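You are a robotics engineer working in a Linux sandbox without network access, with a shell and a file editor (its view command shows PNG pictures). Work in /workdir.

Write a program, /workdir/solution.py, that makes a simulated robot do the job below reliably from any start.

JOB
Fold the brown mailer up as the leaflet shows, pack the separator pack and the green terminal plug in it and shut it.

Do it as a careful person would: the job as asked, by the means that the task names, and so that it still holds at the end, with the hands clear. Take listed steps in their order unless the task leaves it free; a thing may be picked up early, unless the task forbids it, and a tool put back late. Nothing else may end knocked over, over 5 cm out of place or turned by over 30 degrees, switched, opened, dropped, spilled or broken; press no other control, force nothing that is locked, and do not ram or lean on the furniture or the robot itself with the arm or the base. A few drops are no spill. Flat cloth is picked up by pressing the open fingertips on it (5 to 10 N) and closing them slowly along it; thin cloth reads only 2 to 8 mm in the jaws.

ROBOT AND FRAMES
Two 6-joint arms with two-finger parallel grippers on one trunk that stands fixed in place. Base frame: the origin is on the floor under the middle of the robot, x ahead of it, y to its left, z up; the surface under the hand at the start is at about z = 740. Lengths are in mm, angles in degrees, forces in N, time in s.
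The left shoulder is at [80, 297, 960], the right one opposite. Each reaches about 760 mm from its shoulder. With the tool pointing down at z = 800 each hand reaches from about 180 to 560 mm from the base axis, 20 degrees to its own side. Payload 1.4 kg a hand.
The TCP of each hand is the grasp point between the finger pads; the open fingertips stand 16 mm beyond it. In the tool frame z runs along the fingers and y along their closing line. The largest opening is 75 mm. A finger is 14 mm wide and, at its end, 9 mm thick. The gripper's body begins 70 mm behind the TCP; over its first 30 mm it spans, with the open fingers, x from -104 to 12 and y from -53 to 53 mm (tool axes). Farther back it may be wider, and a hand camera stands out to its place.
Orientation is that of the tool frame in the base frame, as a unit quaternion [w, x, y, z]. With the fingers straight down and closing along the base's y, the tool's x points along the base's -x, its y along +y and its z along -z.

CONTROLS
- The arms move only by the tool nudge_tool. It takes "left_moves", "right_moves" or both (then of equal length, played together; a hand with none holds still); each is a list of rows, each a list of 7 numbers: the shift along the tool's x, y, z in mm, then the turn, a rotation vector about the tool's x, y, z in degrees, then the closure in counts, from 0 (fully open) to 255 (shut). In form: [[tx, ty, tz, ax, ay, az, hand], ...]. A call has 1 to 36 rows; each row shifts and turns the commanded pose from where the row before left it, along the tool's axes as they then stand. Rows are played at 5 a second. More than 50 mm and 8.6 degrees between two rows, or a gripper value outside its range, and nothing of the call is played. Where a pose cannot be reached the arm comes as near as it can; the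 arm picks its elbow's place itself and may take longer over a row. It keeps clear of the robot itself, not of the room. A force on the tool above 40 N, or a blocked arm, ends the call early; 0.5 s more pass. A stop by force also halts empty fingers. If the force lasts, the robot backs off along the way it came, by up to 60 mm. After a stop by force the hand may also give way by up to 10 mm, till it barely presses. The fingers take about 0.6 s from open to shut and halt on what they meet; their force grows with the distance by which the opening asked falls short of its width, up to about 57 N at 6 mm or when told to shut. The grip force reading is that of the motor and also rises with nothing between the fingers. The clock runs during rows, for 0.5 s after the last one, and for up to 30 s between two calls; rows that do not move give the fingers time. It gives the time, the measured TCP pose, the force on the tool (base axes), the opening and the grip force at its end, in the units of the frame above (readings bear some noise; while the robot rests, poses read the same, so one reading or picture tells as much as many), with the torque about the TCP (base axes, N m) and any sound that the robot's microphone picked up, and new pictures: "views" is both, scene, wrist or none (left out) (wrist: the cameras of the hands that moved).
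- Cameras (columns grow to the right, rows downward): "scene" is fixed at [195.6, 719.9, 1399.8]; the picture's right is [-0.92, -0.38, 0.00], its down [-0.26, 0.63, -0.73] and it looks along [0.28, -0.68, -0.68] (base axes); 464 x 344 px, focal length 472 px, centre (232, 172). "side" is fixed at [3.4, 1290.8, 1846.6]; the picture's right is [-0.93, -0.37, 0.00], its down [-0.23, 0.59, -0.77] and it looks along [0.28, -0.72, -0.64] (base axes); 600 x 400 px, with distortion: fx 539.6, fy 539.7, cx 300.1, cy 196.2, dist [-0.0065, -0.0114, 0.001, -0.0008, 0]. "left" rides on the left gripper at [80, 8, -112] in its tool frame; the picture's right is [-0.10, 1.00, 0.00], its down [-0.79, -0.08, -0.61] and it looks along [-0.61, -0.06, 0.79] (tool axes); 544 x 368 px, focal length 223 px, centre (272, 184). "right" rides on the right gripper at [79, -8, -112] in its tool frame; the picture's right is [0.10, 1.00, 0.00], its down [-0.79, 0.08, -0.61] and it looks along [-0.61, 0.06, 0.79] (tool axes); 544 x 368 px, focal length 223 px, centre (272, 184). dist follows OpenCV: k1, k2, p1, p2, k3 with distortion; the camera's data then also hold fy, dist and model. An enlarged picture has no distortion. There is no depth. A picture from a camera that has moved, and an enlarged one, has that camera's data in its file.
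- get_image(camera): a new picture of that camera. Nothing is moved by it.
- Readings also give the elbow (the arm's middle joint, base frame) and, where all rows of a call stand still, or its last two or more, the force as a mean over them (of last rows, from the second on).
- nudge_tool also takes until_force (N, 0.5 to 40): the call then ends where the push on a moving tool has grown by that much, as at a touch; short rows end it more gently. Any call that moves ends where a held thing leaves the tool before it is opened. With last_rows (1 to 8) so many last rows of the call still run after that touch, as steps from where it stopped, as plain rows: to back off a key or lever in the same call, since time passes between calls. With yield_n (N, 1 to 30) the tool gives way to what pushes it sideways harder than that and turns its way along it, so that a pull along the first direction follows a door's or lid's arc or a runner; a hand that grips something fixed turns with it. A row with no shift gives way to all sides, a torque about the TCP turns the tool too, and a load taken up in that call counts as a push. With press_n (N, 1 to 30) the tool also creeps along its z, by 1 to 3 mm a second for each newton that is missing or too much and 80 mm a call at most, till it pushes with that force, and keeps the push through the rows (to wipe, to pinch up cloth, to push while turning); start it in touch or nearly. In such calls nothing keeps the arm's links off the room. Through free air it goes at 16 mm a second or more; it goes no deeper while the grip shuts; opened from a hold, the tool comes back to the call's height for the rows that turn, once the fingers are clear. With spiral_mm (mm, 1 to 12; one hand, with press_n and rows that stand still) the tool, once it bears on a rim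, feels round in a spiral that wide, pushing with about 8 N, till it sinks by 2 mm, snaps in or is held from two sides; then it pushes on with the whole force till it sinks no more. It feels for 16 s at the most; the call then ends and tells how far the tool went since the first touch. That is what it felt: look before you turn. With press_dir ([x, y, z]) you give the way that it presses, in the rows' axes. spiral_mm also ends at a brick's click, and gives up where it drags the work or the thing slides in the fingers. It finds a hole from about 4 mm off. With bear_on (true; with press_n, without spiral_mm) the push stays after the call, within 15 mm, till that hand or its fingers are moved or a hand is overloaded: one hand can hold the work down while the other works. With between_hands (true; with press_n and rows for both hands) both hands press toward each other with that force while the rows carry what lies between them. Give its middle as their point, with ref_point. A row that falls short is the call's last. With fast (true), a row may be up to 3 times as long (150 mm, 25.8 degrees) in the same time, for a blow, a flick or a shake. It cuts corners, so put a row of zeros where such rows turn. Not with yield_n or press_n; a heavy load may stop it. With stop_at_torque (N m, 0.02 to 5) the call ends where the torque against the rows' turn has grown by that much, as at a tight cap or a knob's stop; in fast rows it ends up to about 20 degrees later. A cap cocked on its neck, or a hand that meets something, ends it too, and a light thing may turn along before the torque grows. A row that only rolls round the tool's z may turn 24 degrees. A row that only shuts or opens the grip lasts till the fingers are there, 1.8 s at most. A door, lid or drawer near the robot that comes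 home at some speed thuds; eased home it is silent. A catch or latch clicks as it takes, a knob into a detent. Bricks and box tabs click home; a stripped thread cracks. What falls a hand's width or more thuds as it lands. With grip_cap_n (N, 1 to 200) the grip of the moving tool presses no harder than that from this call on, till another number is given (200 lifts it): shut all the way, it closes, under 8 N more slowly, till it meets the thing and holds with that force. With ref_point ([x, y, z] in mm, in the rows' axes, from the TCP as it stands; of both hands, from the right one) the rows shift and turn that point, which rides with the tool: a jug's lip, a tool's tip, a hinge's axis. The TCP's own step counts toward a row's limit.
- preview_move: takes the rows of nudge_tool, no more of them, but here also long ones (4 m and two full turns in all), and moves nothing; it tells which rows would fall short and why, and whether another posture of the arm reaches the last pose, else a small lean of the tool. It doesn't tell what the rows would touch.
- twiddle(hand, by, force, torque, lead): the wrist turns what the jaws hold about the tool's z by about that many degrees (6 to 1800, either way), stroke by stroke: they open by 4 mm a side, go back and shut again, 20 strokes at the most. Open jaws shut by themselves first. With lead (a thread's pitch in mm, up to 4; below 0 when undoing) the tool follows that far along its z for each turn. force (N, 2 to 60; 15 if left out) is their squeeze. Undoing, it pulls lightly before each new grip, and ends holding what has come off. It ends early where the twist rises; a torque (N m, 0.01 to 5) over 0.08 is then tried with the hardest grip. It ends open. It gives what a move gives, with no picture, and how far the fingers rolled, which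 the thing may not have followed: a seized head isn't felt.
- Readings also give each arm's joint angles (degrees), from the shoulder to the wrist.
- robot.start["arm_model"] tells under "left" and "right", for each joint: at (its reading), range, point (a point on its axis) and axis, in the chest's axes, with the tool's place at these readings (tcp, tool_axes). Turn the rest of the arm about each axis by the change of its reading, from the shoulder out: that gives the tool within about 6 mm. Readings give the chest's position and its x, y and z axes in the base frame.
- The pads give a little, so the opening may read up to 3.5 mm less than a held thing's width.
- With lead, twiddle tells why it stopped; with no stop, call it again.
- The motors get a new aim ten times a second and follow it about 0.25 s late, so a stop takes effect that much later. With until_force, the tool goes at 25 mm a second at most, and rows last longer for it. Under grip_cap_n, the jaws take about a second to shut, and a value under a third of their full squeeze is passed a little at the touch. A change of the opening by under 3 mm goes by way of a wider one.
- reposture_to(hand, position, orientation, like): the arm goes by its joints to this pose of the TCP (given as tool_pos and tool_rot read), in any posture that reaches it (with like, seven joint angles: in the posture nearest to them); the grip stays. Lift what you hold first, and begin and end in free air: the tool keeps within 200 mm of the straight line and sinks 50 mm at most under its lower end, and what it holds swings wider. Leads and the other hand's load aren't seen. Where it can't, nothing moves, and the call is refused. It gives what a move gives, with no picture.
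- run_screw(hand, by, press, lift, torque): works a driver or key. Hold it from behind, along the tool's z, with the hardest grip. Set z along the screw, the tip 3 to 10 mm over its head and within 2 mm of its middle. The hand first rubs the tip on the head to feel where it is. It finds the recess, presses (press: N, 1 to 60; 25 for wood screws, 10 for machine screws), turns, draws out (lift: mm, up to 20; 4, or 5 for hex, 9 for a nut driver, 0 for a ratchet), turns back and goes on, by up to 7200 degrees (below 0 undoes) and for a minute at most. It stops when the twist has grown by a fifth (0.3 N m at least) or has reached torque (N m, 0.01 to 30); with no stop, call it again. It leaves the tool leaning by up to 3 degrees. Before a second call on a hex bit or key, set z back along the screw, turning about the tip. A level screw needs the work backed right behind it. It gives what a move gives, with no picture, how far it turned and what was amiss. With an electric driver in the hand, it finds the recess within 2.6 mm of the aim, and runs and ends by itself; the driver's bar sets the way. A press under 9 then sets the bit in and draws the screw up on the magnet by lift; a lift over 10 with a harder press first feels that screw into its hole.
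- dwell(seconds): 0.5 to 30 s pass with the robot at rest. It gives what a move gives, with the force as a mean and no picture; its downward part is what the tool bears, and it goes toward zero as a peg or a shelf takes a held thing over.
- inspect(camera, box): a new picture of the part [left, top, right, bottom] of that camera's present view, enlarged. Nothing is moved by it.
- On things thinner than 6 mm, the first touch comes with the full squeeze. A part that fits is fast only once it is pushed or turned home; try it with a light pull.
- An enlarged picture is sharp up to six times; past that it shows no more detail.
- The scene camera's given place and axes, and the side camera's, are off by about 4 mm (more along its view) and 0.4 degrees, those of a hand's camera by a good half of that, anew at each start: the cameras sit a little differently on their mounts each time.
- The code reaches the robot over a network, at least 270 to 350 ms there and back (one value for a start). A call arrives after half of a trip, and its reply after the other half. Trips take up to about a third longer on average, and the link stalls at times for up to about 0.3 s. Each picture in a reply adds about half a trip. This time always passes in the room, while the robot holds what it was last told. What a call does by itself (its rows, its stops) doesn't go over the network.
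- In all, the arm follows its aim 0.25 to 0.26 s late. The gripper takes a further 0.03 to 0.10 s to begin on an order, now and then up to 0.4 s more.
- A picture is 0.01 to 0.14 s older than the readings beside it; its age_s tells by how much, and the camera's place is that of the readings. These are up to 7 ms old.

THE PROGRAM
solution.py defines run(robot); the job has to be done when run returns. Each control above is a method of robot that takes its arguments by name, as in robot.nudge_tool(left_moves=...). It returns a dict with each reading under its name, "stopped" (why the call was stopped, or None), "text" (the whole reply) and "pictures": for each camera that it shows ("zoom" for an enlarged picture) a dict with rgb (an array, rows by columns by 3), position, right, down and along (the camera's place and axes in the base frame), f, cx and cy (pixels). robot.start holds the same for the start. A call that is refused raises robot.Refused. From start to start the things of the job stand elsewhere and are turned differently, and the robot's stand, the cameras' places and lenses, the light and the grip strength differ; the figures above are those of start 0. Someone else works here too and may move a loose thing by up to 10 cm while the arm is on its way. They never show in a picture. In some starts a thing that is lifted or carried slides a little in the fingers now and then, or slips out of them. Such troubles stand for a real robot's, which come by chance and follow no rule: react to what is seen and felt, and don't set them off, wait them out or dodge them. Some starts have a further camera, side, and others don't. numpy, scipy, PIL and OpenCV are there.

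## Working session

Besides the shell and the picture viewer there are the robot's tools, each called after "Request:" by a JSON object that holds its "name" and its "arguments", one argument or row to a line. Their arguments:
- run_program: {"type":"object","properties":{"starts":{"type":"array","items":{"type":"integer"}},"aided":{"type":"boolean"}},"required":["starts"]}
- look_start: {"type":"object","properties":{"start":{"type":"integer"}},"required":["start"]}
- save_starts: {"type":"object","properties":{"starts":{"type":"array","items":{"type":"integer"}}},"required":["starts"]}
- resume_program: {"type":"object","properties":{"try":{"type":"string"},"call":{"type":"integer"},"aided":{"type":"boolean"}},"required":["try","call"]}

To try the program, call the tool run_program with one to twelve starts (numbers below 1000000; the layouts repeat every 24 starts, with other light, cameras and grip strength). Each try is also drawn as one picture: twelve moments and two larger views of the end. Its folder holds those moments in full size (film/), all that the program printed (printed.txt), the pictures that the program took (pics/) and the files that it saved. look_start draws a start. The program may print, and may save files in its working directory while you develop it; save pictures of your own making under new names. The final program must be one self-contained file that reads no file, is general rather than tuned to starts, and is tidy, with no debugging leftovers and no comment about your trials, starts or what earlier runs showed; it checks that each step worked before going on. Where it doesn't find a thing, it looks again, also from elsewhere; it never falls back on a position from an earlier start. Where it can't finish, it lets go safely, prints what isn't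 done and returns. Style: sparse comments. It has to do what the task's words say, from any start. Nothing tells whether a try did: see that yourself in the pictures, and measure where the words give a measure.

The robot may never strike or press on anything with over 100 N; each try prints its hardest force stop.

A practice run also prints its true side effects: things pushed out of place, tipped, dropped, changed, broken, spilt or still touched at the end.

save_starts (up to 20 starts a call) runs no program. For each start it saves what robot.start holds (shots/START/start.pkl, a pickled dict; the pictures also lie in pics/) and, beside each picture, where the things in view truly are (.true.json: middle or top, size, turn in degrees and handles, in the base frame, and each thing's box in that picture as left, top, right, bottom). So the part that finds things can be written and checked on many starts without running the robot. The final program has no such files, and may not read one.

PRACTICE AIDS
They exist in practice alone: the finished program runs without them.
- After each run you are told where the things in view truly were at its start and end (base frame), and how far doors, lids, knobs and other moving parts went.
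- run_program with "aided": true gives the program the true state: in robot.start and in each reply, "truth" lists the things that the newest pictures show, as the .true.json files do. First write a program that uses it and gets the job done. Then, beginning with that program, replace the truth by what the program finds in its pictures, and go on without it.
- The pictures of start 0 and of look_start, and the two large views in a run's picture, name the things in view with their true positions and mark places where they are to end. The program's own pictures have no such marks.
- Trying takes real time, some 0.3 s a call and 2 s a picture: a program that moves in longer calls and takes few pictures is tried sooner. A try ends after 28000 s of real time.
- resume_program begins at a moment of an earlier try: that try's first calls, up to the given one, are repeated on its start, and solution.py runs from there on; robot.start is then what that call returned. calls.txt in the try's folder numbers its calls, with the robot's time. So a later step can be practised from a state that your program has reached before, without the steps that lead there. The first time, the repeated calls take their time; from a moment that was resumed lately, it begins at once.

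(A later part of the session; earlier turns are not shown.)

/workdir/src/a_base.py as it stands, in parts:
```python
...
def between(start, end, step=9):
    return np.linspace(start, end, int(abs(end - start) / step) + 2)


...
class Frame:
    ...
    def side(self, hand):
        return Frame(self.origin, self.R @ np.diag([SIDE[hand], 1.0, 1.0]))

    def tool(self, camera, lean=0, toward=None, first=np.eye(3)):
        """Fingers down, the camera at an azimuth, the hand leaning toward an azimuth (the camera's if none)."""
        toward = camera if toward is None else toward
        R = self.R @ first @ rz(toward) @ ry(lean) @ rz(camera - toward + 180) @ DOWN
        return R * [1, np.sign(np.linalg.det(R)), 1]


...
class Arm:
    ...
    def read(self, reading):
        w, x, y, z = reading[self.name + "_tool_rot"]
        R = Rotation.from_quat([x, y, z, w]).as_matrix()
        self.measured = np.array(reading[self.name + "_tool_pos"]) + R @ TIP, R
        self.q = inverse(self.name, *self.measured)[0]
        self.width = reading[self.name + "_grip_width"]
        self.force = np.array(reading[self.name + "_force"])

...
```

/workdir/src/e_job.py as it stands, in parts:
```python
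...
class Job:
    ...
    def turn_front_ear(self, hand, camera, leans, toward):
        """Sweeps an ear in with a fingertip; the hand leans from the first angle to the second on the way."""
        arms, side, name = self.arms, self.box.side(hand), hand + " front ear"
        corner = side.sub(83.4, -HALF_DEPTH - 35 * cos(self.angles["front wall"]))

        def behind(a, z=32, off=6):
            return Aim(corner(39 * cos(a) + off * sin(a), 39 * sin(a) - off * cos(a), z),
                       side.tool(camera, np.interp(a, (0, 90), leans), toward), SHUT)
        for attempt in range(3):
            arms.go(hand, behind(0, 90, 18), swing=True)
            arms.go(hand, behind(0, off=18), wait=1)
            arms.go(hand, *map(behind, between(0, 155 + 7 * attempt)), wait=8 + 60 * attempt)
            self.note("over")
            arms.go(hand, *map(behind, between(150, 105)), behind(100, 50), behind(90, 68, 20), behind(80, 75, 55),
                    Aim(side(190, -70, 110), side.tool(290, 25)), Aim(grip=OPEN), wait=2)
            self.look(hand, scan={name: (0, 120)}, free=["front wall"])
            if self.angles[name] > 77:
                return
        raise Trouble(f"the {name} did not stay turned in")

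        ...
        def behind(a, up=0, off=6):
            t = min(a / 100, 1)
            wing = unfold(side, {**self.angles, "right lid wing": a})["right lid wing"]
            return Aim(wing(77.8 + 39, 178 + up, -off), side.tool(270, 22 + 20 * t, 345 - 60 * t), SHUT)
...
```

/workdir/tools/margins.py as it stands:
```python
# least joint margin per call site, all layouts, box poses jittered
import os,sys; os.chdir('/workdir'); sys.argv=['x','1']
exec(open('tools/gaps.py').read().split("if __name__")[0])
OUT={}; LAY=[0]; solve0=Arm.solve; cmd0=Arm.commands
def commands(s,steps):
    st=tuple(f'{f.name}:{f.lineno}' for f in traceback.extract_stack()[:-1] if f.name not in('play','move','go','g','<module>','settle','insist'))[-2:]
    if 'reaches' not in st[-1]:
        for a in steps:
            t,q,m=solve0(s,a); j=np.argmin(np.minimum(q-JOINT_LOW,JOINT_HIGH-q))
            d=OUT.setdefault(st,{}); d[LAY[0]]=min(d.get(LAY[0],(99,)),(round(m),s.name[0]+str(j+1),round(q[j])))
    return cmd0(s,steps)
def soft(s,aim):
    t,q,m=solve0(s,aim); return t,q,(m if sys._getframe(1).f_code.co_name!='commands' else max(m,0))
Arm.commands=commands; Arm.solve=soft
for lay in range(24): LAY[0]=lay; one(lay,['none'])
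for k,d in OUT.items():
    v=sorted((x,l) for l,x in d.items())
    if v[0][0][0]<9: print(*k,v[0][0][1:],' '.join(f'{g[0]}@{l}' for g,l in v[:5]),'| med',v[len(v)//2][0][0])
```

```bash
cd /workdir; cat src/a_base.py
```

```text
"""Folds a roll-end mailer, packs two things in it and shuts it."""
import re
from collections import namedtuple
from contextlib import suppress
from itertools import product

import cv2
import numpy as np
from scipy.ndimage import map_coordinates
from scipy.spatial.distance import cdist
from scipy.spatial.transform import Rotation

TABLE = 740.0
HANDS = ("left", "right")
SIDE = {"left": -1, "right": 1}
OTHER = {"left": "right", "right": "left"}
OPEN, SHUT = 0, 255
UP = np.array([0.0, 0.0, 1.0])
DOWN = np.diag([-1.0, 1.0, -1.0])


class Trouble(Exception):
    pass


class Stopped(Trouble):
    pass


def sin(a):
    return np.sin(np.radians(a))


def cos(a):
    return np.cos(np.radians(a))


def wrap(a):
    return (a + 180) % 360 - 180


def azimuth(d):
    return np.degrees(np.arctan2(d[1], d[0]))


def rot(vector):
    return cv2.Rodrigues(np.radians(np.array(vector, float)))[0]


def unrot(R):
    return np.degrees(cv2.Rodrigues(np.array(R, float))[0][:, 0])


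def rx(a):
    return rot([a, 0, 0])


def ry(a):
    return rot([0, a, 0])


def rz(a):
    return rot([0, 0, a])


def between(start, end, step=9):
    return np.linspace(start, end, int(abs(end - start) / step) + 2)


def gap(width):
    return float(np.clip(255 * (1 - width / 75), 0, 255))


class Frame:
    """An origin and axes in the base frame; mirrored axes turn a right hand's moves into a left hand's."""

    def __init__(self, origin, R):
        self.origin, self.R = np.array(origin, float), R

    def __call__(self, x, y, z):
        return self.origin + self.R @ [x, y, z]

    def local(self, p):
        return (p - self.origin) @ self.R

    def sub(self, x, y, turn=0, z=0):
        return Frame(self(x, y, z), self.R @ rz(turn))

    def side(self, hand):
        return Frame(self.origin, self.R @ np.diag([SIDE[hand], 1.0, 1.0]))

    def tool(self, camera, lean=0, toward=None, first=np.eye(3)):
        """Fingers down, the camera at an azimuth, the hand leaning toward an azimuth (the camera's if none)."""
        toward = camera if toward is None else toward
        R = self.R @ first @ rz(toward) @ ry(lean) @ rz(camera - toward + 180) @ DOWN
        return R * [1, np.sign(np.linalg.det(R)), 1]


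WORLD = Frame([0, 0, TABLE], np.eye(3))

# ---------------------------------------------------------------- arms

JOINT_SIGN = {"left": np.array([-1.0, 1, 1, 1, 1, 1]), "right": np.array([1.0, 1, 1, 1, -1, -1])}
JOINT_ZERO = np.array([0.0, 0, 90, 90, 90, 0])
JOINT_LOW = np.array([-148.0, -88, 2, -88, 2, -118])
JOINT_HIGH = np.array([173.0, 118, 175, 88, 178, 118])
JOINT_AXIS = np.array([[0.0, 0, 1], [0, 1, 0], [0, 1, 0], [0, 1, 0], [1, 0, 0], [0, 0, 1]])
JOINT_POINT = np.array([[0.0, 0, 0], [20, 0, 960], [20, 0, 1224], [265, 0, 1284], [265, 0, 1210], [265, 0, 1210]])
JOINT_STIFFNESS = np.array([80.0, 80, 80, 10, 10, 10])
JOINT_FRICTION = np.array([0.32, 1.1, 0.55, 0.6, 0.7, 0.47])
JOINT_MIDDLE = np.array([20.0, 30, 100, 35, 90, 0])
TIP_AT_ZERO = np.array([221.0, 0, 1027.7])
FOOT = {"left": np.array([60.0, 300, 0]), "right": np.array([60.0, -300, 0])}
TIP = np.array([0.0, 0, 16])


def forward(hand, q):
    """The fingertips' pose, and each joint's point and axis."""
    R, t, points, axes = np.eye(3), FOOT[hand], [], []
    for axis, point, sign, a in zip(JOINT_AXIS, JOINT_POINT, JOINT_SIGN[hand], q - JOINT_ZERO):
        points.append(R @ point + t)
        axes.append(R @ axis * sign)
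        Q = rot(axis * a * sign)
        t = t + R @ (point - Q @ point)
        R = R @ Q
    return R @ TIP_AT_ZERO + t, R @ DOWN, np.array(points), np.array(axes)


def inverse(hand, p, R):
    """The joint angles for a pose of the fingertips, and their least margin in degrees."""
    G = R @ DOWN
    wrist = p - FOOT[hand] + G @ (JOINT_POINT[4] - TIP_AT_ZERO)
    a1 = azimuth(wrist)
    M = rz(-a1) @ G
    pitch, a5, a6 = np.degrees([np.arctan2(M[0, 2], M[2, 2]), -np.arcsin(np.clip(M[1, 2], -1, 1)),
                                np.arctan2(M[1, 0], M[1, 1])])
    r = np.hypot(*wrist[:2]) + 74 * sin(pitch) - 20
    z = wrist[2] + 74 * cos(pitch) - 960
    upper, fore = 264, np.hypot(245, 60)
    c = (r * r + z * z - upper ** 2 - fore ** 2) / (2 * upper * fore)
    bend = np.degrees(np.arccos(np.clip(c, -1, 1)))
    a2 = azimuth([z, r]) - azimuth([upper + fore * cos(bend), fore * sin(bend)])
    a3 = bend - azimuth([60, 245])
    q = np.array([a1, a2, a3, pitch - a2 - a3, a5, a6]) * JOINT_SIGN[hand] + JOINT_ZERO
    return q, min((q - JOINT_LOW).min(), (JOINT_HIGH - q).min(), bend - 12 - 100 * max(c - 1, 0))


def torques(points, axes, at, force):
    return np.einsum("ij,ij->i", axes, np.cross(at - points, force)) / 1000


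def weight_torques(hand, q):
    p, R, points, axes = forward(hand, q)
    links = [((points[1] + points[2]) / 2, 1.3, 2), ((points[2] + points[3]) / 2, 1.0, 3),
             ((points[3] + points[4]) / 2, 0.45, 4), (points[4] + R @ [0, 0, 20], 0.4, 5),
             (p + R @ [-35, 0, -111], 0.7, 6)]
    return sum(torques(points, axes, c, -9.81 * m * UP) * (np.arange(6) < n) for c, m, n in links)


def error_terms(hand, q):
    """What a joint's reading is off by is a sum of these: an offset, a flex and a gain."""
    return np.array([np.ones(6), weight_torques(hand, q), np.radians(q - JOINT_MIDDLE)])


Aim = namedtuple("Aim", "p R grip force at", defaults=(None, None, None, (0, 0, 0), (0, 0, 0)))


class Arm:
    """Turns true fingertip poses into commands that allow for the joints' errors, friction and softness."""

    def __init__(self, name, reading):
        self.name, self.drift = name, np.zeros(6)
        self.errors, self.camera_error = np.zeros((3, 6)), np.zeros(6)
        self.read(reading)
        self.aim = Aim(grip=gap(self.width))
        self.resync()

    def read(self, reading):
        w, x, y, z = reading[self.name + "_tool_rot"]
        R = Rotation.from_quat([x, y, z, w]).as_matrix()
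        self.measured = np.array(reading[self.name + "_tool_pos"]) + R @ TIP, R
        self.q = inverse(self.name, *self.measured)[0]
        self.width = reading[self.name + "_grip_width"]
        self.force = np.array(reading[self.name + "_force"])

    def resync(self):
        self.command, self.q_aim = self.measured, self.q
        self.aim = Aim(*self.pose(), self.aim.grip)

    def commanded(self):
        return inverse(self.name, *self.command)[0]

    def error(self, q):
        return (self.errors * error_terms(self.name, q)).sum(0)

    def pose(self):
        return forward(self.name, self.q + self.error(self.q))[:2]

    def recalibrate(self, errors, camera_error):
        self.errors, self.camera_error = errors, camera_error
        p, R = forward(self.name, self.q_aim + self.error(self.q_aim))[:2]
        self.aim = self.aim._replace(p=p, R=R)

    def solve(self, aim):
        true, margin = inverse(self.name, aim.p, aim.R)
        q = true - self.error(true - self.error(true))
        return true, q, min(margin, (q - JOINT_LOW).min() - 2, (JOINT_HIGH - q).min() - 2)

    def steps(self, aims, step, turn, swing):
        last, out = self.aim, []
        for aim in aims:
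            aim = Aim(*(old if new is None else new for old, new in zip(last, aim)))
            w, push = unrot(last.R.T @ aim.R), np.subtract(aim.force, last.force)
            n = max(np.linalg.norm(aim.p - last.p) / step, np.linalg.norm(w) / turn, np.linalg.norm(push) / 4, 1)
            if swing:
                start, end = (inverse(self.name, a.p, a.R)[0] for a in (last, aim))
                n = max(n, np.abs(end - start).max() / turn)
            n = int(np.ceil(n - 1e-6))
            for t in np.arange(1, n + 1) / n:
                p, R = last.p + (aim.p - last.p) * t, last.R @ rot(w * t)
                if swing and t < 1:
                    p, R = forward(self.name, start + (end - start) * t)[:2]
                out.append(Aim(p, R, aim.grip, last.force + push * t, aim.at))
            last = aim
        return out

    def commands(self, steps):
        q_last, drift, out = self.q_aim, self.drift, []
        for aim in steps:
            true, q, margin = self.solve(aim)
            if margin < 0:
                raise Trouble(f"the {self.name} hand cannot reach {aim.p.round()}")
            drift, q_last = np.clip(drift + (q - q_last) / 0.25, -1, 1), q
            free = max(0, 1 - np.linalg.norm(aim.force) / 6)
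            give = np.degrees(torques(*forward(self.name, true)[2:], aim.p + aim.at, aim.force) / JOINT_STIFFNESS)
            out.append(np.clip(q + free * drift * JOINT_FRICTION + give, JOINT_LOW + 1.5, JOINT_HIGH - 1.5))
        return out, q_last, drift

    def rows(self, joints, grips):
        (p, R), out = self.command, []
        for q, grip in zip(joints, grips):
            P, Q = forward(self.name, q)[:2]
            shift = R.T @ (P - Q @ TIP - p + R @ TIP)
            out.append([*map(float, shift), *map(float, unrot(R.T @ Q)), int(round(grip))])
            p, R = P, Q
        return out, (p, R)


class Arms:
    def __init__(self, robot):
        self.robot, self.reply, self.heard, self.adrift = robot, robot.start, "", set()
        self.arm = {h: Arm(h, robot.start) for h in HANDS}

    def __getitem__(self, hand):
        return self.arm[hand]

    def take(self, reply):
        self.reply = reply
        self.heard += " ".join(line for line in reply["text"].lower().splitlines() if "sound" in line or "heard" in line)
        for arm in self.arm.values():
            arm.read(reply)

    def halve(self, joints, grips):
        """Halves any step that is too long for one row; gives the number of rows."""
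        for _ in range(4):
            rows = np.array([self[h].rows(joints[h], grips[h])[0] for h in joints])
            sizes = np.linalg.norm(rows[..., :6] / [48, 48, 48, 8.2, 8.2, 8.2], axis=2).max(0)
            if sizes.max() <= 1:
                break
            for i, h in product(np.flatnonzero(sizes > 1)[::-1], joints):
                before = joints[h][i - 1] if i else self[h].commanded()
                joints[h].insert(i, (before + joints[h][i]) / 2)
                grips[h].insert(i, grips[h][i])
        return len(next(iter(joints.values())))

    def skirt(self, joints, grips, preview):
        """Leaves out the rows that would fall short; tells whether they all lie near allowed ones."""
        short = {int(n) for rows in re.findall(r"fall short: row (\d+(?:, \d+)*)", preview) for n in rows.split(",")}
        for h in joints:
            path = np.array([self[h].commanded(), *joints[h]])
            kept = [k for k in range(len(path)) if k not in short]
            poses = np.c_[path, [forward(h, q)[0] for q in path]]
            if cdist(poses, poses[kept]).min(1).max() > 22:
                return False
            padding = len(path) - 1 - kept[-1]
            joints[h] = [path[k] for k in kept[1:] + kept[-1:] * padding]
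            grips[h] = [grips[h][k - 1] for k in kept[1:]] + grips[h][-1:] * padding
        return True

    def play(self, joints, grips, checks=3, slippery=False, **options):
        """Plays joint commands; a slippery move goes on when what lay between the fingers leaves them."""
        count = self.halve(joints, grips)
        parts = {h: self[h].rows(joints[h][:36], grips[h][:36]) for h in joints}
        moves = {h + "_moves": part[0] for h, part in parts.items()}
        preview = self.robot.preview_move(**moves)["text"] if checks else ""
        if "fall short" in preview:
            if checks > 1 and self.skirt(joints, grips, preview):
                return self.play(joints, grips, checks - 1, slippery, **options)
            self.hold_still(joints)
            raise Trouble(preview)
        self.take(self.robot.nudge_tool(**moves, **options))
        stopped = self.reply["stopped"] or ""
        for h, part in parts.items():
            self[h].command = part[1]
            self[h].aim = self[h].aim._replace(grip=part[0][-1][6])
            if f"{h} hand out of reach" in self.reply["text"]:
                self[h].command = self[h].measured
                self.adrift.add(h)
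        done, near = 36, "near the other arm" in stopped
        if near or slippery and "left the tool" in stopped:
            done, checks = int(re.search(r"row (\d+)", stopped)[1]) - (not near), 0
            for h, arm in self.arm.items():
                joints.setdefault(h, [arm.commanded()] * count)
                grips.setdefault(h, [arm.aim.grip] * count)
                arm.command = arm.measured
            self.adrift = set(HANDS)
        elif stopped:
            for arm in self.arm.values():
                arm.resync()
            self.adrift = set(HANDS)
            raise Stopped(stopped)
        if done < count:
            self.play({h: joints[h][done:] for h in joints}, {h: grips[h][done:] for h in joints}, checks and 3, slippery)

    def reaches(self, hand, aim, margin=3):
        """Whether the joints and the robot's own body allow a pose."""
        arm = self[hand]
        if arm.solve(aim)[2] < margin:
            return False
        rows = arm.rows(arm.commands([aim])[0], [arm.aim.grip])[0]
        return "fall short" not in self.robot.preview_move(**{hand + "_moves": rows})["text"]

    def anchor(self, hand):
        """Rows are relative and a stop leaves their origin in doubt; this sets it anew, in free air."""
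        p, R = self[hand].command
        self.take(self.robot.reposture_to(hand=hand, position=(p - R @ TIP).tolist(), like=list(self.reply[hand + "_joint angles"]),
                                          orientation=np.roll(Rotation.from_matrix(R).as_quat(), 1).tolist()))
        self.adrift.discard(hand)

    def hold_still(self, hands):
        for h in hands:
            command = self[h].command
            self[h].resync()
            self[h].command = command

    def move(self, paths, step=25, turn=6, wait=0, swing=False, **options):
        steps = {h: self[h].steps(aims, step, turn, swing) for h, aims in paths.items()}
        count = max(map(len, steps.values())) + wait
        steps = {h: s + s[-1:] * (count - len(s)) for h, s in steps.items()}
        plans = {h: self[h].commands(s) for h, s in steps.items()}
        self.play({h: plan[0] for h, plan in plans.items()}, {h: [a.grip for a in s] for h, s in steps.items()}, **options)
        for h, plan in plans.items():
            self[h].aim, self[h].q_aim, self[h].drift = steps[h][-1], *plan[1:]
            if swing and h in self.adrift:
                self.anchor(h)

    def go(self, hand, *aims, **options):
        self.move({hand: aims}, **options)

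    def settle(self, *hands, tolerance=1.5, tries=3):
        """Nudges joints that friction has left short of their aim."""
        for _ in range(tries):
            joints = {}
            for arm in map(self.arm.get, hands):
                if np.linalg.norm(arm.pose()[0] - arm.aim.p) > tolerance:
                    lead, short = arm.commanded() - arm.q, arm.q_aim - arm.q
                    off, way = np.abs(short) > 0.17, np.sign(short)
                    extra = np.clip(way * lead - np.abs(short) + 0.2, JOINT_FRICTION, 2 * JOINT_FRICTION)
                    joints[arm.name] = [np.where(off, arm.q_aim + way * extra, arm.q + lead / 2)]
                    arm.drift = np.where(off, way, arm.drift)
            if not joints:
                break
            self.play(joints, {h: [self[h].aim.grip] for h in joints}, checks=0)

    def insist(self, hand, most=9, tolerance=1.5):
        """Pushes harder, up to a force, where a load holds the hand off its aim."""
        arm = self[hand]
        for _ in range(3):
            short = arm.aim.p - arm.pose()[0]
            if np.linalg.norm(short) < tolerance:
                break
            points, axes = forward(hand, arm.q)[2:]
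            J = np.cross(axes, arm.aim.p - points)
            force = arm.aim.force + np.linalg.solve(J.T / JOINT_STIFFNESS @ J / 1000, short)
            self.go(hand, Aim(force=force * min(1, most / np.linalg.norm(force))), wait=1, checks=0)

    def dwell(self, seconds):
        self.take(self.robot.dwell(seconds=seconds))
```

```bash
cd /workdir; grep -n "def turn_front_ear" -A22 src_082/e_job.py | head -30; python3 - <<'E'
import re
p='/workdir/src/e_job.py'; s=open(p).read()
old='''            arms.go(hand, *map(behind, between(150, 105)), behind(100, 50), behind(90, 68, 20), behind(80, 75, 55),
                    Aim(side(190, -70, 110), side.tool(290, 25)), Aim(grip=OPEN), wait=2)
'''
new='''            arms.go(hand, *map(behind, between(150, 105)), behind(100, 50), behind(90, 70), behind(35, 80, 25),
                    Aim(side(190, -70, 120), side.tool(290, 25)), Aim(grip=OPEN), wait=2)
'''
assert old in s; open(p,'w').write(s.replace(old,new))
E
python3 /tmp/e1.py 2>&1 | tail -12
```

```text
357:    def turn_front_ear(self, hand, attitude):
358-        arms, side, name = self.arms, self.box.side(hand), hand + " front ear"
359-        corner = side.sub(83.4, -HALF_DEPTH - 35 * cos(self.angles["front wall"]))
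360-
361-        def behind(a, z=32, off=6):
362-            return Aim(corner(39 * cos(a) + off * sin(a), 39 * sin(a) - off * cos(a), z))
363-        for attempt in range(3):
364-            arms.go(hand, behind(0, 90, 18)._replace(R=side.tool(*attitude), grip=SHUT), swing=True)
365-            arms.go(hand, behind(0, off=18), wait=1)
366-            arms.go(hand, *map(behind, between(0, 155 + 7 * attempt)), wait=8 + 60 * attempt)
367-            self.note("over")
368-            arms.go(hand, *map(behind, between(150, 105)), behind(100, 50), behind(90, 75), Aim(side(190, -70, 110), side.tool(290, 25), OPEN), wait=1)
369-            self.look(hand, scan={name: (0, 120)}, free=["front wall"])
370-            if self.angles[name] > 77:
371-                return
372-        raise Trouble(f"the {name} did not stay turned in")
373-
374-    def raise_back(self):
375-        arms, spot = self.arms, (22, 24)
376-        self.hold("right", 122, 0, (255, 40, 345), 0, 6)
377-        arms.go("left", Aim(force=NONE), Aim(grip=gap(24)), wait=1)
378-        arms.go("left", on_front_wall(self.box, 90, 90))
379-        self.look("left", scan={"back wall": (15, 55)}, free=["front wall"])
[347.6  36.2 740. ] -45.97919711005787
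left [ 2.4 -0.8  0.8 -4.8 -0.9  0.6]
right [-3.   1.1 -0.6  1.2 -1.7 -3.9]
1:40/40 l4-body m47 | 2:44/44 l4-body m44 | 3:48/48 l4-body m41 | 4:51/51 l4-body m38 | 5:52/52 l4-body m35 | 6:54/53 l4-body m32 | 7:54/54 l4-body m29 | 8:55/54 l4-body m26 | 9:53/53 j5-body m23 | 10:53/52 j5-body m20
[ 18.   51.2  74.2  67.7  50.7 -14.3]
1:55/55 j5-body m25 | 2:57/63 j5-body m28 | 3:63/69 j5-body m30 | 4:63/69 j5-body m30
[ 18.   57.4  78.   57.6  50.7 -14.3]
1:55/65 j5-body m28 | 2:59/68 j5-body m26 | 3:59/68 j5-body m24 | 4:60/69 j5-body m22 | 5:59/69 j5-body m21 | 6:59/69 j5-body m20 | 7:57/68 j5-body m19 | 8:56/65 j5-body m18 | 9:54/62 j5-body m17 | 10:51/59 j5-body m17 | 11:49/56 j5-body m18 | 12:41/48 j5-body m20 | 13:35/42 body-f1+ m22 | 14:30/37 body-f1+ m24 | 15:25/32 body-f1+ m26 | 16:20/27 body-f1+ m28 | 17:16/23 body-f1+ m30 | 18:12/19 body-f1+ m32 | 19:9/15 body-f1+ m34 | 20:9/15 body-f1+ m34 | 21:9/15 body-f1+ m34 | 22:9/15 body-f1+ m34 | 23:9/15 body-f1+ m34 | 24:9/15 body-f1+ m34 | 25:9/15 body-f1+ m34 | 26:9/15 body-f1+ m34 | 27:9/15 body-f1+ m34
[25.6 61.7 73.6 54.5 35.7 -9. ]
1:16/18 body-f1+ m31 | 2:21/24 body-f1+ m30 | 3:26/29 body-f1+ m28 | 4:31/34 body-f1+ m26 | 5:35/39 body-f1+ m24 | 6:40/44 body-f1+ m23 | 7:45/49 j5-body m21 | 8:30/42 body-f0+ m18 | 9:28/34 body-f0+ m13 | 10:42/45 body-f0+ m14 | 11:56/56 body-f0+ m15 | 12:67/68 l4-body m15 | 13:64/64 l4-body m18 | 14:62/62 l4-body m22 | 15:61/61 l4-body m25 | 16:60/60 l4-body m29 | 17:58/58 l4-body m32 | 18:55/55 l4-body m36 | 19:50/50 l4-body m40 | 20:45/45 l4-body m44 | 21:37/38 l4-body m49 | 22:29/29 l4-body m53 | 23:29/29 l4-body m53 | 24:29/29 l4-body m53 | 25:29/29 l4-body m53
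[ 21.7  20.  103.8  35.   74.8 -39.3]
```

```bash
cd /workdir; sed -i 's/self.hold("right", 122, 0, (255, 40, 345), 0, 6)/self.hold("right", 122, 0, (255, 33, 345), 0, 6)/' src/e_job.py; (python3 tools/gaps.py 11,3,7,12 walls 2>&1 | tail -30) ; python3 tools/margins.py 2>&1 | tail -30
```

```text
raise_front:348 watch:361 (7, 'l4', 'body') 35@11 44@12 57@3 59@7 | med 57
raise_walls:694 raise_front:352 (1, 'l4', 'f2+') 37@11 46@12 58@3 60@7 | med 58
raise_walls:694 raise_front:356 (15, 'l4', 'f2+') 37@11 46@12 57@3 59@7 | med 57
raise_walls:695 turn_front_ear:374 (19, 'body', 'f1+') 15@11 21@3 24@12 25@7 | med 24
raise_walls:695 turn_front_ear:376 (1, 'body', 'f1+') 21@11 27@3 31@7 31@12 | med 31
raise_back:385 hold:274 (11, 'j5', 'body') 41@11 53@12 60@3 | med 53
raise_back:385 hold:281 (1, 'j5', 'body') 41@11 56@12 | med 56
raise_walls:693 tip_back:325 ('r6', 111) 5@11 5@15 6@8 6@16 6@18 | med 7
raise_walls:695 turn_front_ear:374 ('r4', 81) 5@5 5@7 5@20 6@0 6@12 | med 9
raise_walls:695 turn_front_ear:376 ('r4', 86) 0@7 1@5 1@20 2@0 2@2 | med 5
raise_back:385 hold:274 ('r4', 83) 3@7 3@20 4@5 4@12 5@0 | med 7
raise_back:385 hold:281 ('r4', 78) 8@5 8@7 8@20 9@0 9@12 | med 12
raise_back:390 rise:284 ('r4', 80) 6@7 7@5 7@20 8@0 8@2 | med 11
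bend_tuck:563 turn_tuck:540 ('l4', -80) 6@9 6@15 6@19 6@20 6@22 | med 9
bend_tuck:563 turn_tuck:543 ('l4', -80) 6@9 6@15 6@19 6@20 6@22 | med 9
bend_tuck:563 turn_tuck:548 ('l4', -79) 6@8 6@12 6@16 6@18 9@4 | med 10
bend_tuck:563 turn_tuck:552 ('l5', 169) 7@12 8@2 8@3 8@8 8@11 | med 10
bend_tuck:563 turn_tuck:555 ('l5', 171) 5@12 6@2 6@3 6@8 6@11 | med 8
```

```bash
cd /workdir; cat src/b_box.py src/c_vision.py
```

```text
# ---------------------------------------------------------------- the mailer

# In the mailer's frame x runs to its right and y toward the lid.
CARD = 1.5
HALF_WIDTH, HALF_DEPTH, HEIGHT = 85.6, 53.4, 60.0
Panel = namedtuple("Panel", "parent hinge heading outline")


def both_halves(half):
    return half + [(-x, y) for x, y in half[::-1]]


def make_panels():
    ear = [(83.4, 55.3), (129, 55.3), (132.7, 59), (132.7, 96), (108, 109.7), (83.4, 111.3)]
    panels = {
        "base": Panel(None, (0, 0), 0, both_halves([(85.6, -53.4), (85.6, 53.4)])),
        "front wall": Panel("base", (0, -53.4), 270, both_halves([(4, -102.7), (9, -106.7), (11, -113), (83.4, -113), (83.4, -53.4)])),
        "back wall": Panel("base", (0, 53.4), 90, both_halves([(83.4, 53.4), (83.4, 113.5)])),
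        "lid": Panel("back wall", (0, 113.5), 90, both_halves([(77.8, 113.5), (77.8, 218)])),
        "tuck flap": Panel("lid", (0, 218), 90, both_halves([(73.5, 218), (73.5, 249), (71.5, 258.5), (66.5, 266), (59, 270.5), (51, 272)])),
    }
    for hand, s in SIDE.items():
        for name, parent, x, outline in (
                ("front ear", "front wall", 83.4, [(x, -y) for x, y in ear[::-1]]),
                ("back ear", "back wall", 83.4, ear),
                ("outer wall", "base", 85.6, [(85.6, -54), (145.9, -54), (145.9, 54), (85.6, 54)]),
                ("wall top", hand + " outer wall", 145.9, [(145.9, -51.3), (150.6, -51.3), (150.6, 51.3), (145.9, 51.3)]),
                ("inner wall", hand + " wall top", 150.6, [(150.6, -51.3), (208.8, -48.8), (208.8, 48.8), (150.6, 51.3)]),
                ("lid wing", "lid", 77.8, [(77.8, 115), (84, 115), (95, 120), (103, 126), (112, 135), (121, 146), (129.4, 159),
                                           (129.4, 194.5), (77.8, 212.5)])):
            panels[f"{hand} {name}"] = Panel(parent, (s * x, 0), 90 - 90 * s, [(s * x, y) for x, y in outline[::s]])
    return panels


PANELS = make_panels()


def unfold(frame, angles):
    """For each panel, the frame that takes its flat outline to where it stands."""
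    frames = {None: frame.sub(0, 0, z=CARD / 2)}
    for name, panel in PANELS.items():
        parent, pivot = frames[panel.parent], np.array([*panel.hinge, 0])
        Q = rot(np.array([sin(panel.heading), -cos(panel.heading), 0]) * angles.get(name, 0))
        frames[name] = Frame(parent(*(pivot - Q @ pivot)), parent.R @ Q)
    return frames

# ---------------------------------------------------------------- seeing

class View:
    """A picture, the pose of its camera, and its colours measured against the table's."""

    def __init__(self, picture, arm=None):
        self.f, self.centre = picture["f"], np.array([picture["cx"], picture["cy"]]) - 0.5
        self.camera = Frame(picture["position"], np.array([picture[k] for k in ("right", "down", "along")]).T)
        self.size = np.array(picture["rgb"].shape[1::-1])
        r, g, b = np.log(cv2.GaussianBlur(picture["rgb"].astype(np.float32), (0, 0), 0.7) + 10).transpose(2, 0, 1)
        light, warm, green = (r + g + b) / 3, r - b, g - (r + b) / 2
        bright = light > np.percentile(light, 70)
        table = bright & (warm <= np.percentile(warm[bright], 40))
        self.light, self.warm, self.green = (c - np.median(c[table]) for c in (light, warm, green))
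        self.card = (self.warm > 0.27) & (self.green < 0.12 + 0.15 * self.warm)
        self.bare = (np.abs(self.warm) < 0.2) & (self.light > -0.7)
        if arm:
            p, R = arm.measured
            self.hand, self.q, self.terms = arm.name, arm.q, error_terms(arm.name, arm.q)
            self.mount = Frame((self.camera.origin - p) @ R, R.T @ self.camera.R)
            self.camera = self.placed(arm.errors, arm.camera_error)
        self.nominal = self.camera

    def placed(self, errors, camera_error):
        p, R = forward(self.hand, self.q + (errors * self.terms).sum(0))[:2]
        return Frame(p + R @ (self.mount.origin + camera_error[:3]), R @ rot(camera_error[3:]) @ self.mount.R)

    def project(self, points, camera=None):
        d = (camera or self.camera).local(points)
        return d[..., :2] / np.maximum(d[..., 2:], 1) * self.f + self.centre

    def rays(self, pixels):
        return np.c_[(pixels - self.centre) / self.f, np.ones(len(pixels))] @ self.camera.R.T

    def shows(self, pixels, border=2):
        return ((pixels >= border) & (pixels < self.size - 1 - border)).all(-1)

    def sample(self, image, pixels):
        return map_coordinates(image.astype(np.float32), [pixels[..., 1], pixels[..., 0]], order=1, mode="nearest")


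def edge_samples():
    """Points along the panels' edges and along the slots and slits: owner, place, tangent, whether in a slit."""
    samples, names = [], list(PANELS)
    for i, panel in enumerate(PANELS.values()):
        corners = np.array([(x, y, 0) for x, y in panel.outline])
        for a, b in zip(corners, np.roll(corners, -1, 0)):
            length = np.linalg.norm(b - a)
            for t in np.linspace(0, 1, int(length / 4) + 2)[1:-1] if length > 7 else ():
                p = a + (b - a) * t
                if abs(p[0]) < 208 or not 15 < abs(p[1]) < 41:
                    samples.append((i, p, (b - a) / length, False))
    for hand, s in SIDE.items():
        for end, k in (("front", -1), ("back", 1)):
            samples += [(0, (s * 81.2, k * y, 0), (0, 1, 0), True) for y in range(21, 37, 3)]
            samples += [(names.index(f"{hand} {end} ear"), (s * x, k * 54.7, 0), (1, 0, 0), True) for x in range(90, 128, 4)]
    return map(np.array, zip(*samples))


def panel_masks():
    masks = np.zeros((len(PANELS), 600, 600), np.uint8)
    for mask, panel in zip(masks, PANELS.values()):
        cv2.fillPoly(mask, [np.round((np.array(panel.outline) + 300) * 16).astype(np.int32)], 1, shift=4)
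    return masks.astype(bool)


def face_samples():
    owner, y, x = np.nonzero([cv2.erode(mask.astype(np.uint8), np.ones((7, 7)))[5::10, 5::10] for mask in MASKS])
    return owner, np.c_[10 * x - 295, 10 * y - 295, 0 * x]


MASKS = panel_masks()
EDGE_OWNER, EDGE_POINTS, EDGE_TANGENTS, EDGE_SLIT = edge_samples()
FACE_OWNER, FACE_POINTS = face_samples()
INNER, OUTLINE, SLIT = range(3)


class Shape:
    """The mailer at a pose with its hinges at given angles."""

    def __init__(self, frame, angles):
        frames = unfold(frame, angles)
        self.origins, self.axes = (np.array([getattr(frames[n], k) for n in PANELS]) for k in ("origin", "R"))
        self.points = self.origins[EDGE_OWNER] + np.einsum("nij,nj->ni", self.axes[EDGE_OWNER], EDGE_POINTS)

    def faces(self):
        return self.origins[FACE_OWNER] + np.einsum("nij,nj->ni", self.axes[FACE_OWNER], FACE_POINTS)

    def hit(self, view, pixels):
        """The nearest panel at each pixel, or -1."""
        start = np.einsum("pi,pij->pj", view.camera.origin - self.origins, self.axes)[:, None]
        way = view.rays(pixels) @ self.axes
        depth = -start[..., 2] / np.where(way[..., 2] == 0, 1e-9, way[..., 2])
        x, y = np.clip(start[..., :2] + way[..., :2] * depth[..., None] + 300.5, 0, 599).astype(int).transpose(2, 0, 1)
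        depth = np.where(MASKS[np.arange(len(PANELS))[:, None], y, x] & (depth > 0), depth, np.inf)
        return np.where(np.isfinite(depth.min(0)), depth.argmin(0), -1)

    def edges(self, view):
        """The edge samples in sight: their numbers, pixels, outward normals and kinds."""
        pixels = view.project(self.points)
        along = view.project(self.points + np.einsum("nij,nj->ni", self.axes[EDGE_OWNER], EDGE_TANGENTS)) - pixels
        normals = along[:, ::-1] * [1, -1] / (np.linalg.norm(along, axis=1, keepdims=True) + 1e-9)
        ahead, behind = (self.hit(view, pixels + s * normals) for s in (2.5, -2.5))
        normals[ahead == EDGE_OWNER] *= -1
        beyond = np.where(ahead == EDGE_OWNER, behind, ahead)
        far = self.hit(view, pixels + 5 * normals)
        level = np.abs((self.axes[beyond, :, 2] * self.axes[EDGE_OWNER, :, 2]).sum(1))
        outline = (beyond < 0) & (far < 0)
        edge = ((ahead == EDGE_OWNER) != (behind == EDGE_OWNER)) & (outline | (beyond >= 0) & (level < 0.85))
        slit = ((ahead == EDGE_OWNER) | (behind == EDGE_OWNER)) & (beyond >= 0) & (level > 0.998)
        seen = np.where(EDGE_SLIT, slit, edge) & view.shows(pixels)
        return np.flatnonzero(seen), pixels[seen], normals[seen], np.where(EDGE_SLIT, SLIT, outline)[seen]


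def find_edges(view, pixels, normals, kinds, reach):
    """Looks along each normal for the edge; gives its offset in pixels and its strength, 1 for a plain one."""
    s = np.arange(-reach - 4.5, reach + 4.6, 0.5)
    line = pixels[:, None] + normals[:, None] * s[:, None]
    light, warm = view.sample(view.light, line), view.sample(view.warm, line)
    inside, outside, tone = np.s_[:, 4:-14], np.s_[:, 14:-4], warm + light / 2
    rise, fade = light[outside] - light[inside], warm[inside] - warm[outside]
    on_table = (light[outside] > -1) & (rise > 0) & (warm[inside] > 0.27) & (warm[outside] < 0.3)
    on_card = np.minimum(warm[inside], warm[outside]) > 0.27
    banks = np.minimum(tone[:, :-18], tone[:, 18:])
    dip = (banks - tone[:, 9:-9]) * (np.minimum(warm[:, :-18], warm[:, 18:]) > 0.27)
    strength = np.choose(kinds[:, None], [np.abs(rise) * on_card / 0.12, np.clip(fade, 0, 0.5) * on_table / 0.2, dip / 0.1])
    rows, best = np.arange(len(pixels)), np.argmax(strength * (1 - 0.3 * np.abs(s[9:-9]) / max(reach, 3)), 1)
    window = rows[:, None], best[:, None] + np.arange(18)
    step = np.diff(light)[window] * np.where(kinds == OUTLINE, 1, np.sign(rise[rows, best]))[:, None] * (np.abs(np.arange(18) - 8.5) < 5)
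    hollow = banks[rows, best, None] - (tone[:, 1:] + tone[:, :-1])[window] / 2
    weight = np.maximum(np.where(kinds[:, None] == SLIT, hollow, step), 0) ** 2 + 1e-9
    return (weight * (s[window[1]] + 0.25)).sum(1) / weight.sum(1), strength[rows, best]


def carried_by(hinges):
    """Which edge samples move with any of these hinges."""
    moving = set(hinges)
    for name, panel in PANELS.items():
        if panel.parent in moving:
            moving.add(name)
    return np.array([name in moving for name in PANELS])[EDGE_OWNER]


def match(view, shape, reach, unsure=()):
    numbers, pixels, normals, kinds = shape.edges(view)
    offset, strength = find_edges(view, pixels, normals, kinds, reach)
    found = (strength > 1) & ~carried_by(unsure)[numbers] & ((kinds != INNER) | (reach < 6))
    return numbers[found], (pixels + normals * offset[:, None])[found], normals[found]


def misfit(view, shape, matched, camera=None):
    numbers, pixels, normals = matched
    return ((view.project(shape.points[numbers], camera) - pixels) * normals).sum(1)


def find_blank(views):
    """The flat blank's frame, from a plan of the table that all views add to."""
    cell = 4
    x, y = np.meshgrid(np.arange(-100, 900, cell), np.arange(-560, 560, cell))
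    grid = np.dstack([x, y, np.full(x.shape, TABLE)])
    plan, seen = np.zeros(x.shape, np.float32), np.ones(x.shape, np.float32)
    for view in views:
        pixels = view.project(grid)
        vote = view.sample(view.card.astype(np.float32) - view.bare, pixels) * view.shows(pixels)
        plan, seen = plan + vote, seen + np.abs(vote)
    blank = MASKS.any(0).astype(np.uint8)
    stencil = cv2.resize(2 * blank.astype(np.float32) - cv2.dilate(blank, np.ones((45, 45))), None, fx=1 / cell, fy=1 / cell, interpolation=cv2.INTER_AREA)
    middle, best = 300 / cell - 0.5, (-np.inf,)
    for turn in range(-180, 180, 4):
        turned = cv2.warpAffine(stencil, cv2.getRotationMatrix2D((middle, middle), -turn, 1), stencil.shape)
        _, score, _, (i, j) = cv2.minMaxLoc(cv2.matchTemplate(plan / seen, turned, cv2.TM_CCORR))
        best = max(best, (score / np.abs(stencil).sum(), x[0, i] + middle * cell, y[j, 0] + middle * cell, turn))
    return WORLD.sub(*best[1:]), best[0]


def cover(views, points):
    """At how many of these points the pictures show card, and at how many bare table."""
    counts = 0
    for view in views:
        pixels = view.project(points)
        counts += np.array([(view.sample(mask, pixels) * view.shows(pixels)).sum(-1) for mask in (view.card, view.bare)])
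    return counts


def seek(views, frame, angles):
    """The pose, not far from the last one, at which the part-folded mailer best covers the card in sight."""
    points = frame.local(Shape(frame, angles).faces()[::4])
    for reach in (160, 25):
        shifts = np.linspace(-reach, reach, 17)
        poses = [frame.sub(*pose) for pose in product(shifts, shifts, shifts[::2] / 3)]
        card, bare = cover(views, np.array([pose.origin + points @ pose.R.T for pose in poses]))
        frame = poses[np.argmax(card - bare)]
    return frame


def moved(frame, x):
    return Frame(frame.origin + x[:3], rot(x[3:6]) @ frame.R)


def refine(residuals, x, scale, rounds=2):
    """Robust least squares from x, with x itself as the residuals of the prior; gives the covariance too."""
    for _ in range(rounds):
        r = residuals(x)
        J = np.array([residuals(x + d) - r for d in np.eye(len(x)) * 1e-3]).T * 1e3
        step = np.zeros(len(x))
        for _ in range(5):
            weighted = J.T / (1 + ((r + J @ step) / scale) ** 2)
            covariance = np.linalg.inv(weighted @ J + np.eye(len(x)))
            step = -covariance @ (weighted @ r + x)
        x = x + step
    return x, covariance


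def resect(view, shape):
    """Where the camera must be to see the shape as it does, and how firmly each direction is known."""
    start, x, spread = view.camera, np.zeros(6), 30
    for reach in (30, 20, 12, 6, 4, 3):
        matched = match(view, shape, reach)
        x, covariance = refine(lambda x: misfit(view, shape, matched, moved(start, x * spread)), x, reach / 6)
        view.camera = moved(start, x * spread)
    close = np.abs(misfit(view, shape, matched)) < 1
    found, view.camera = view.camera, start
    return (found, covariance * spread ** 2 * 0.6) if close.sum() > max(45, 0.7 * len(close)) else None


def calibrate(arms, views, blank):
    """Fits the joints' errors, the cameras' mounts and the blank's pose to views of the flat blank."""
    spread = np.r_[[3.0] * 6, [1.0] * 6, [2.0] * 6, [2.0] * 3, [0.25] * 3]
    floor, sights = np.diag([0.7, 0.7, 0.7, 0.2, 0.2, 0.2]) ** 2, []
    for view in views:
        found = resect(view, Shape(blank, {}))
        if found:
            sights.append((view, found[0], np.linalg.cholesky(np.linalg.inv(found[1] + floor)).T))

    def unpack(x):
        parts = {h: (p[:18].reshape(3, 6), p[18:]) for h, p in zip(HANDS, x[3:].reshape(2, -1) * spread)}
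        return blank.sub(*x[:3] * 30), parts

    def residuals(x):
        frame, parts = unpack(x)
        out = np.zeros((len(sights), 6))
        for row, (view, seen, weight) in zip(out, sights):
            camera = view.placed(*parts[view.hand])
            row[:] = weight @ np.r_[blank(*frame.local(camera.origin)) - seen.origin, unrot(blank.R @ frame.R.T @ camera.R @ seen.R.T)]
        return out.ravel()

    x = np.zeros(3 + 2 * len(spread))
    for scale in (50, 10, 4):
        x = refine(residuals, x, scale, 1)[0]
    frame, parts = unpack(x)
    for hand, (errors, camera_error) in parts.items():
        arms[hand].recalibrate(errors, camera_error)
    for view in views:
        view.camera = view.nominal = view.placed(*parts[view.hand])
    good = np.linalg.norm(residuals(x).reshape(-1, 6), axis=1) < 7
    return frame, {h: int(sum(ok and s[0].hand == h for ok, s in zip(good, sights))) for h in HANDS}


def track(views, frame, angles, free=(), unsure=(), reaches=(5, 3), spread=15):
    """Refines the mailer's pose, the free hinges' angles and the cameras; gives how many edges fit, and their share."""
    x = np.zeros(3 + len(free) + 6 * len(views))
    starts = [view.nominal for view in views]

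    def state(x):
        turned = {name: angles.get(name, 0) + 10 * a for name, a in zip(free, x[3:])}
        return frame.sub(*x[:3] * [spread, spread, spread / 2]), {**angles, **turned}

    def cameras(x):
        for start, e in zip(starts, x[3 + len(free):].reshape(-1, 6)):
            Q, arm = rot(0.4 * e[3:]), 130 * start.R[:, 2]
            yield Frame(start.origin + 1.2 * e[:3] + arm - Q @ arm, Q @ start.R)

    def residuals(x):
        shape = Shape(*state(x))
        return np.concatenate([misfit(view, shape, m, c) for view, m, c in zip(views, matches, cameras(x))]) / 2

    for reach in reaches:
        matches = [match(view, Shape(*state(x)), reach, unsure) for view in views]
        x = refine(residuals, x, reach / 8)[0]
        for view, camera in zip(views, cameras(x)):
            view.camera = camera
    close = np.abs(residuals(x)) < 0.7
    return *state(x), int(close.sum()), close.mean() if len(close) else 0


def evidence(views, shape, hinge):
    """How well the pictures bear out the edges that move with this hinge."""
    wanted, score = carried_by([hinge]), 0
    for view in views:
        numbers, pixels, normals, kinds = shape.edges(view)
        hand = view.sample(view.warm + view.light, pixels - 3 * normals) < -0.9
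        keep = wanted[numbers] & (kinds != SLIT) & ~hand
        offset, strength = find_edges(view, pixels[keep], normals[keep], kinds[keep], 1.5)
        score += (np.clip(strength / 1.6, 0, 1) * (np.abs(offset) < 2) - 0.4).sum()
    return score


Fit = namedtuple("Fit", "count share bare box angles")


def fit_mailer(views, box, angles, scan, free):
    """Fits the mailer to the pictures; bare is the share of it in whose place they show the table."""
    box, angles, *_ = track(views, box, angles, unsure=list(scan), reaches=(14, 8, 5))
    for name, (low, high) in scan.items():
        angles[name] = max(between(low, high, 2.5), key=lambda a: evidence(views, Shape(box, {**angles, name: a}), name))
    box, angles, count, share = track(views, box, angles, [*scan, *free])
    card, bare = cover(views, Shape(box, angles).faces())
    return Fit(count, share, (bare + 1) / (card + bare + 1), box, angles)
```

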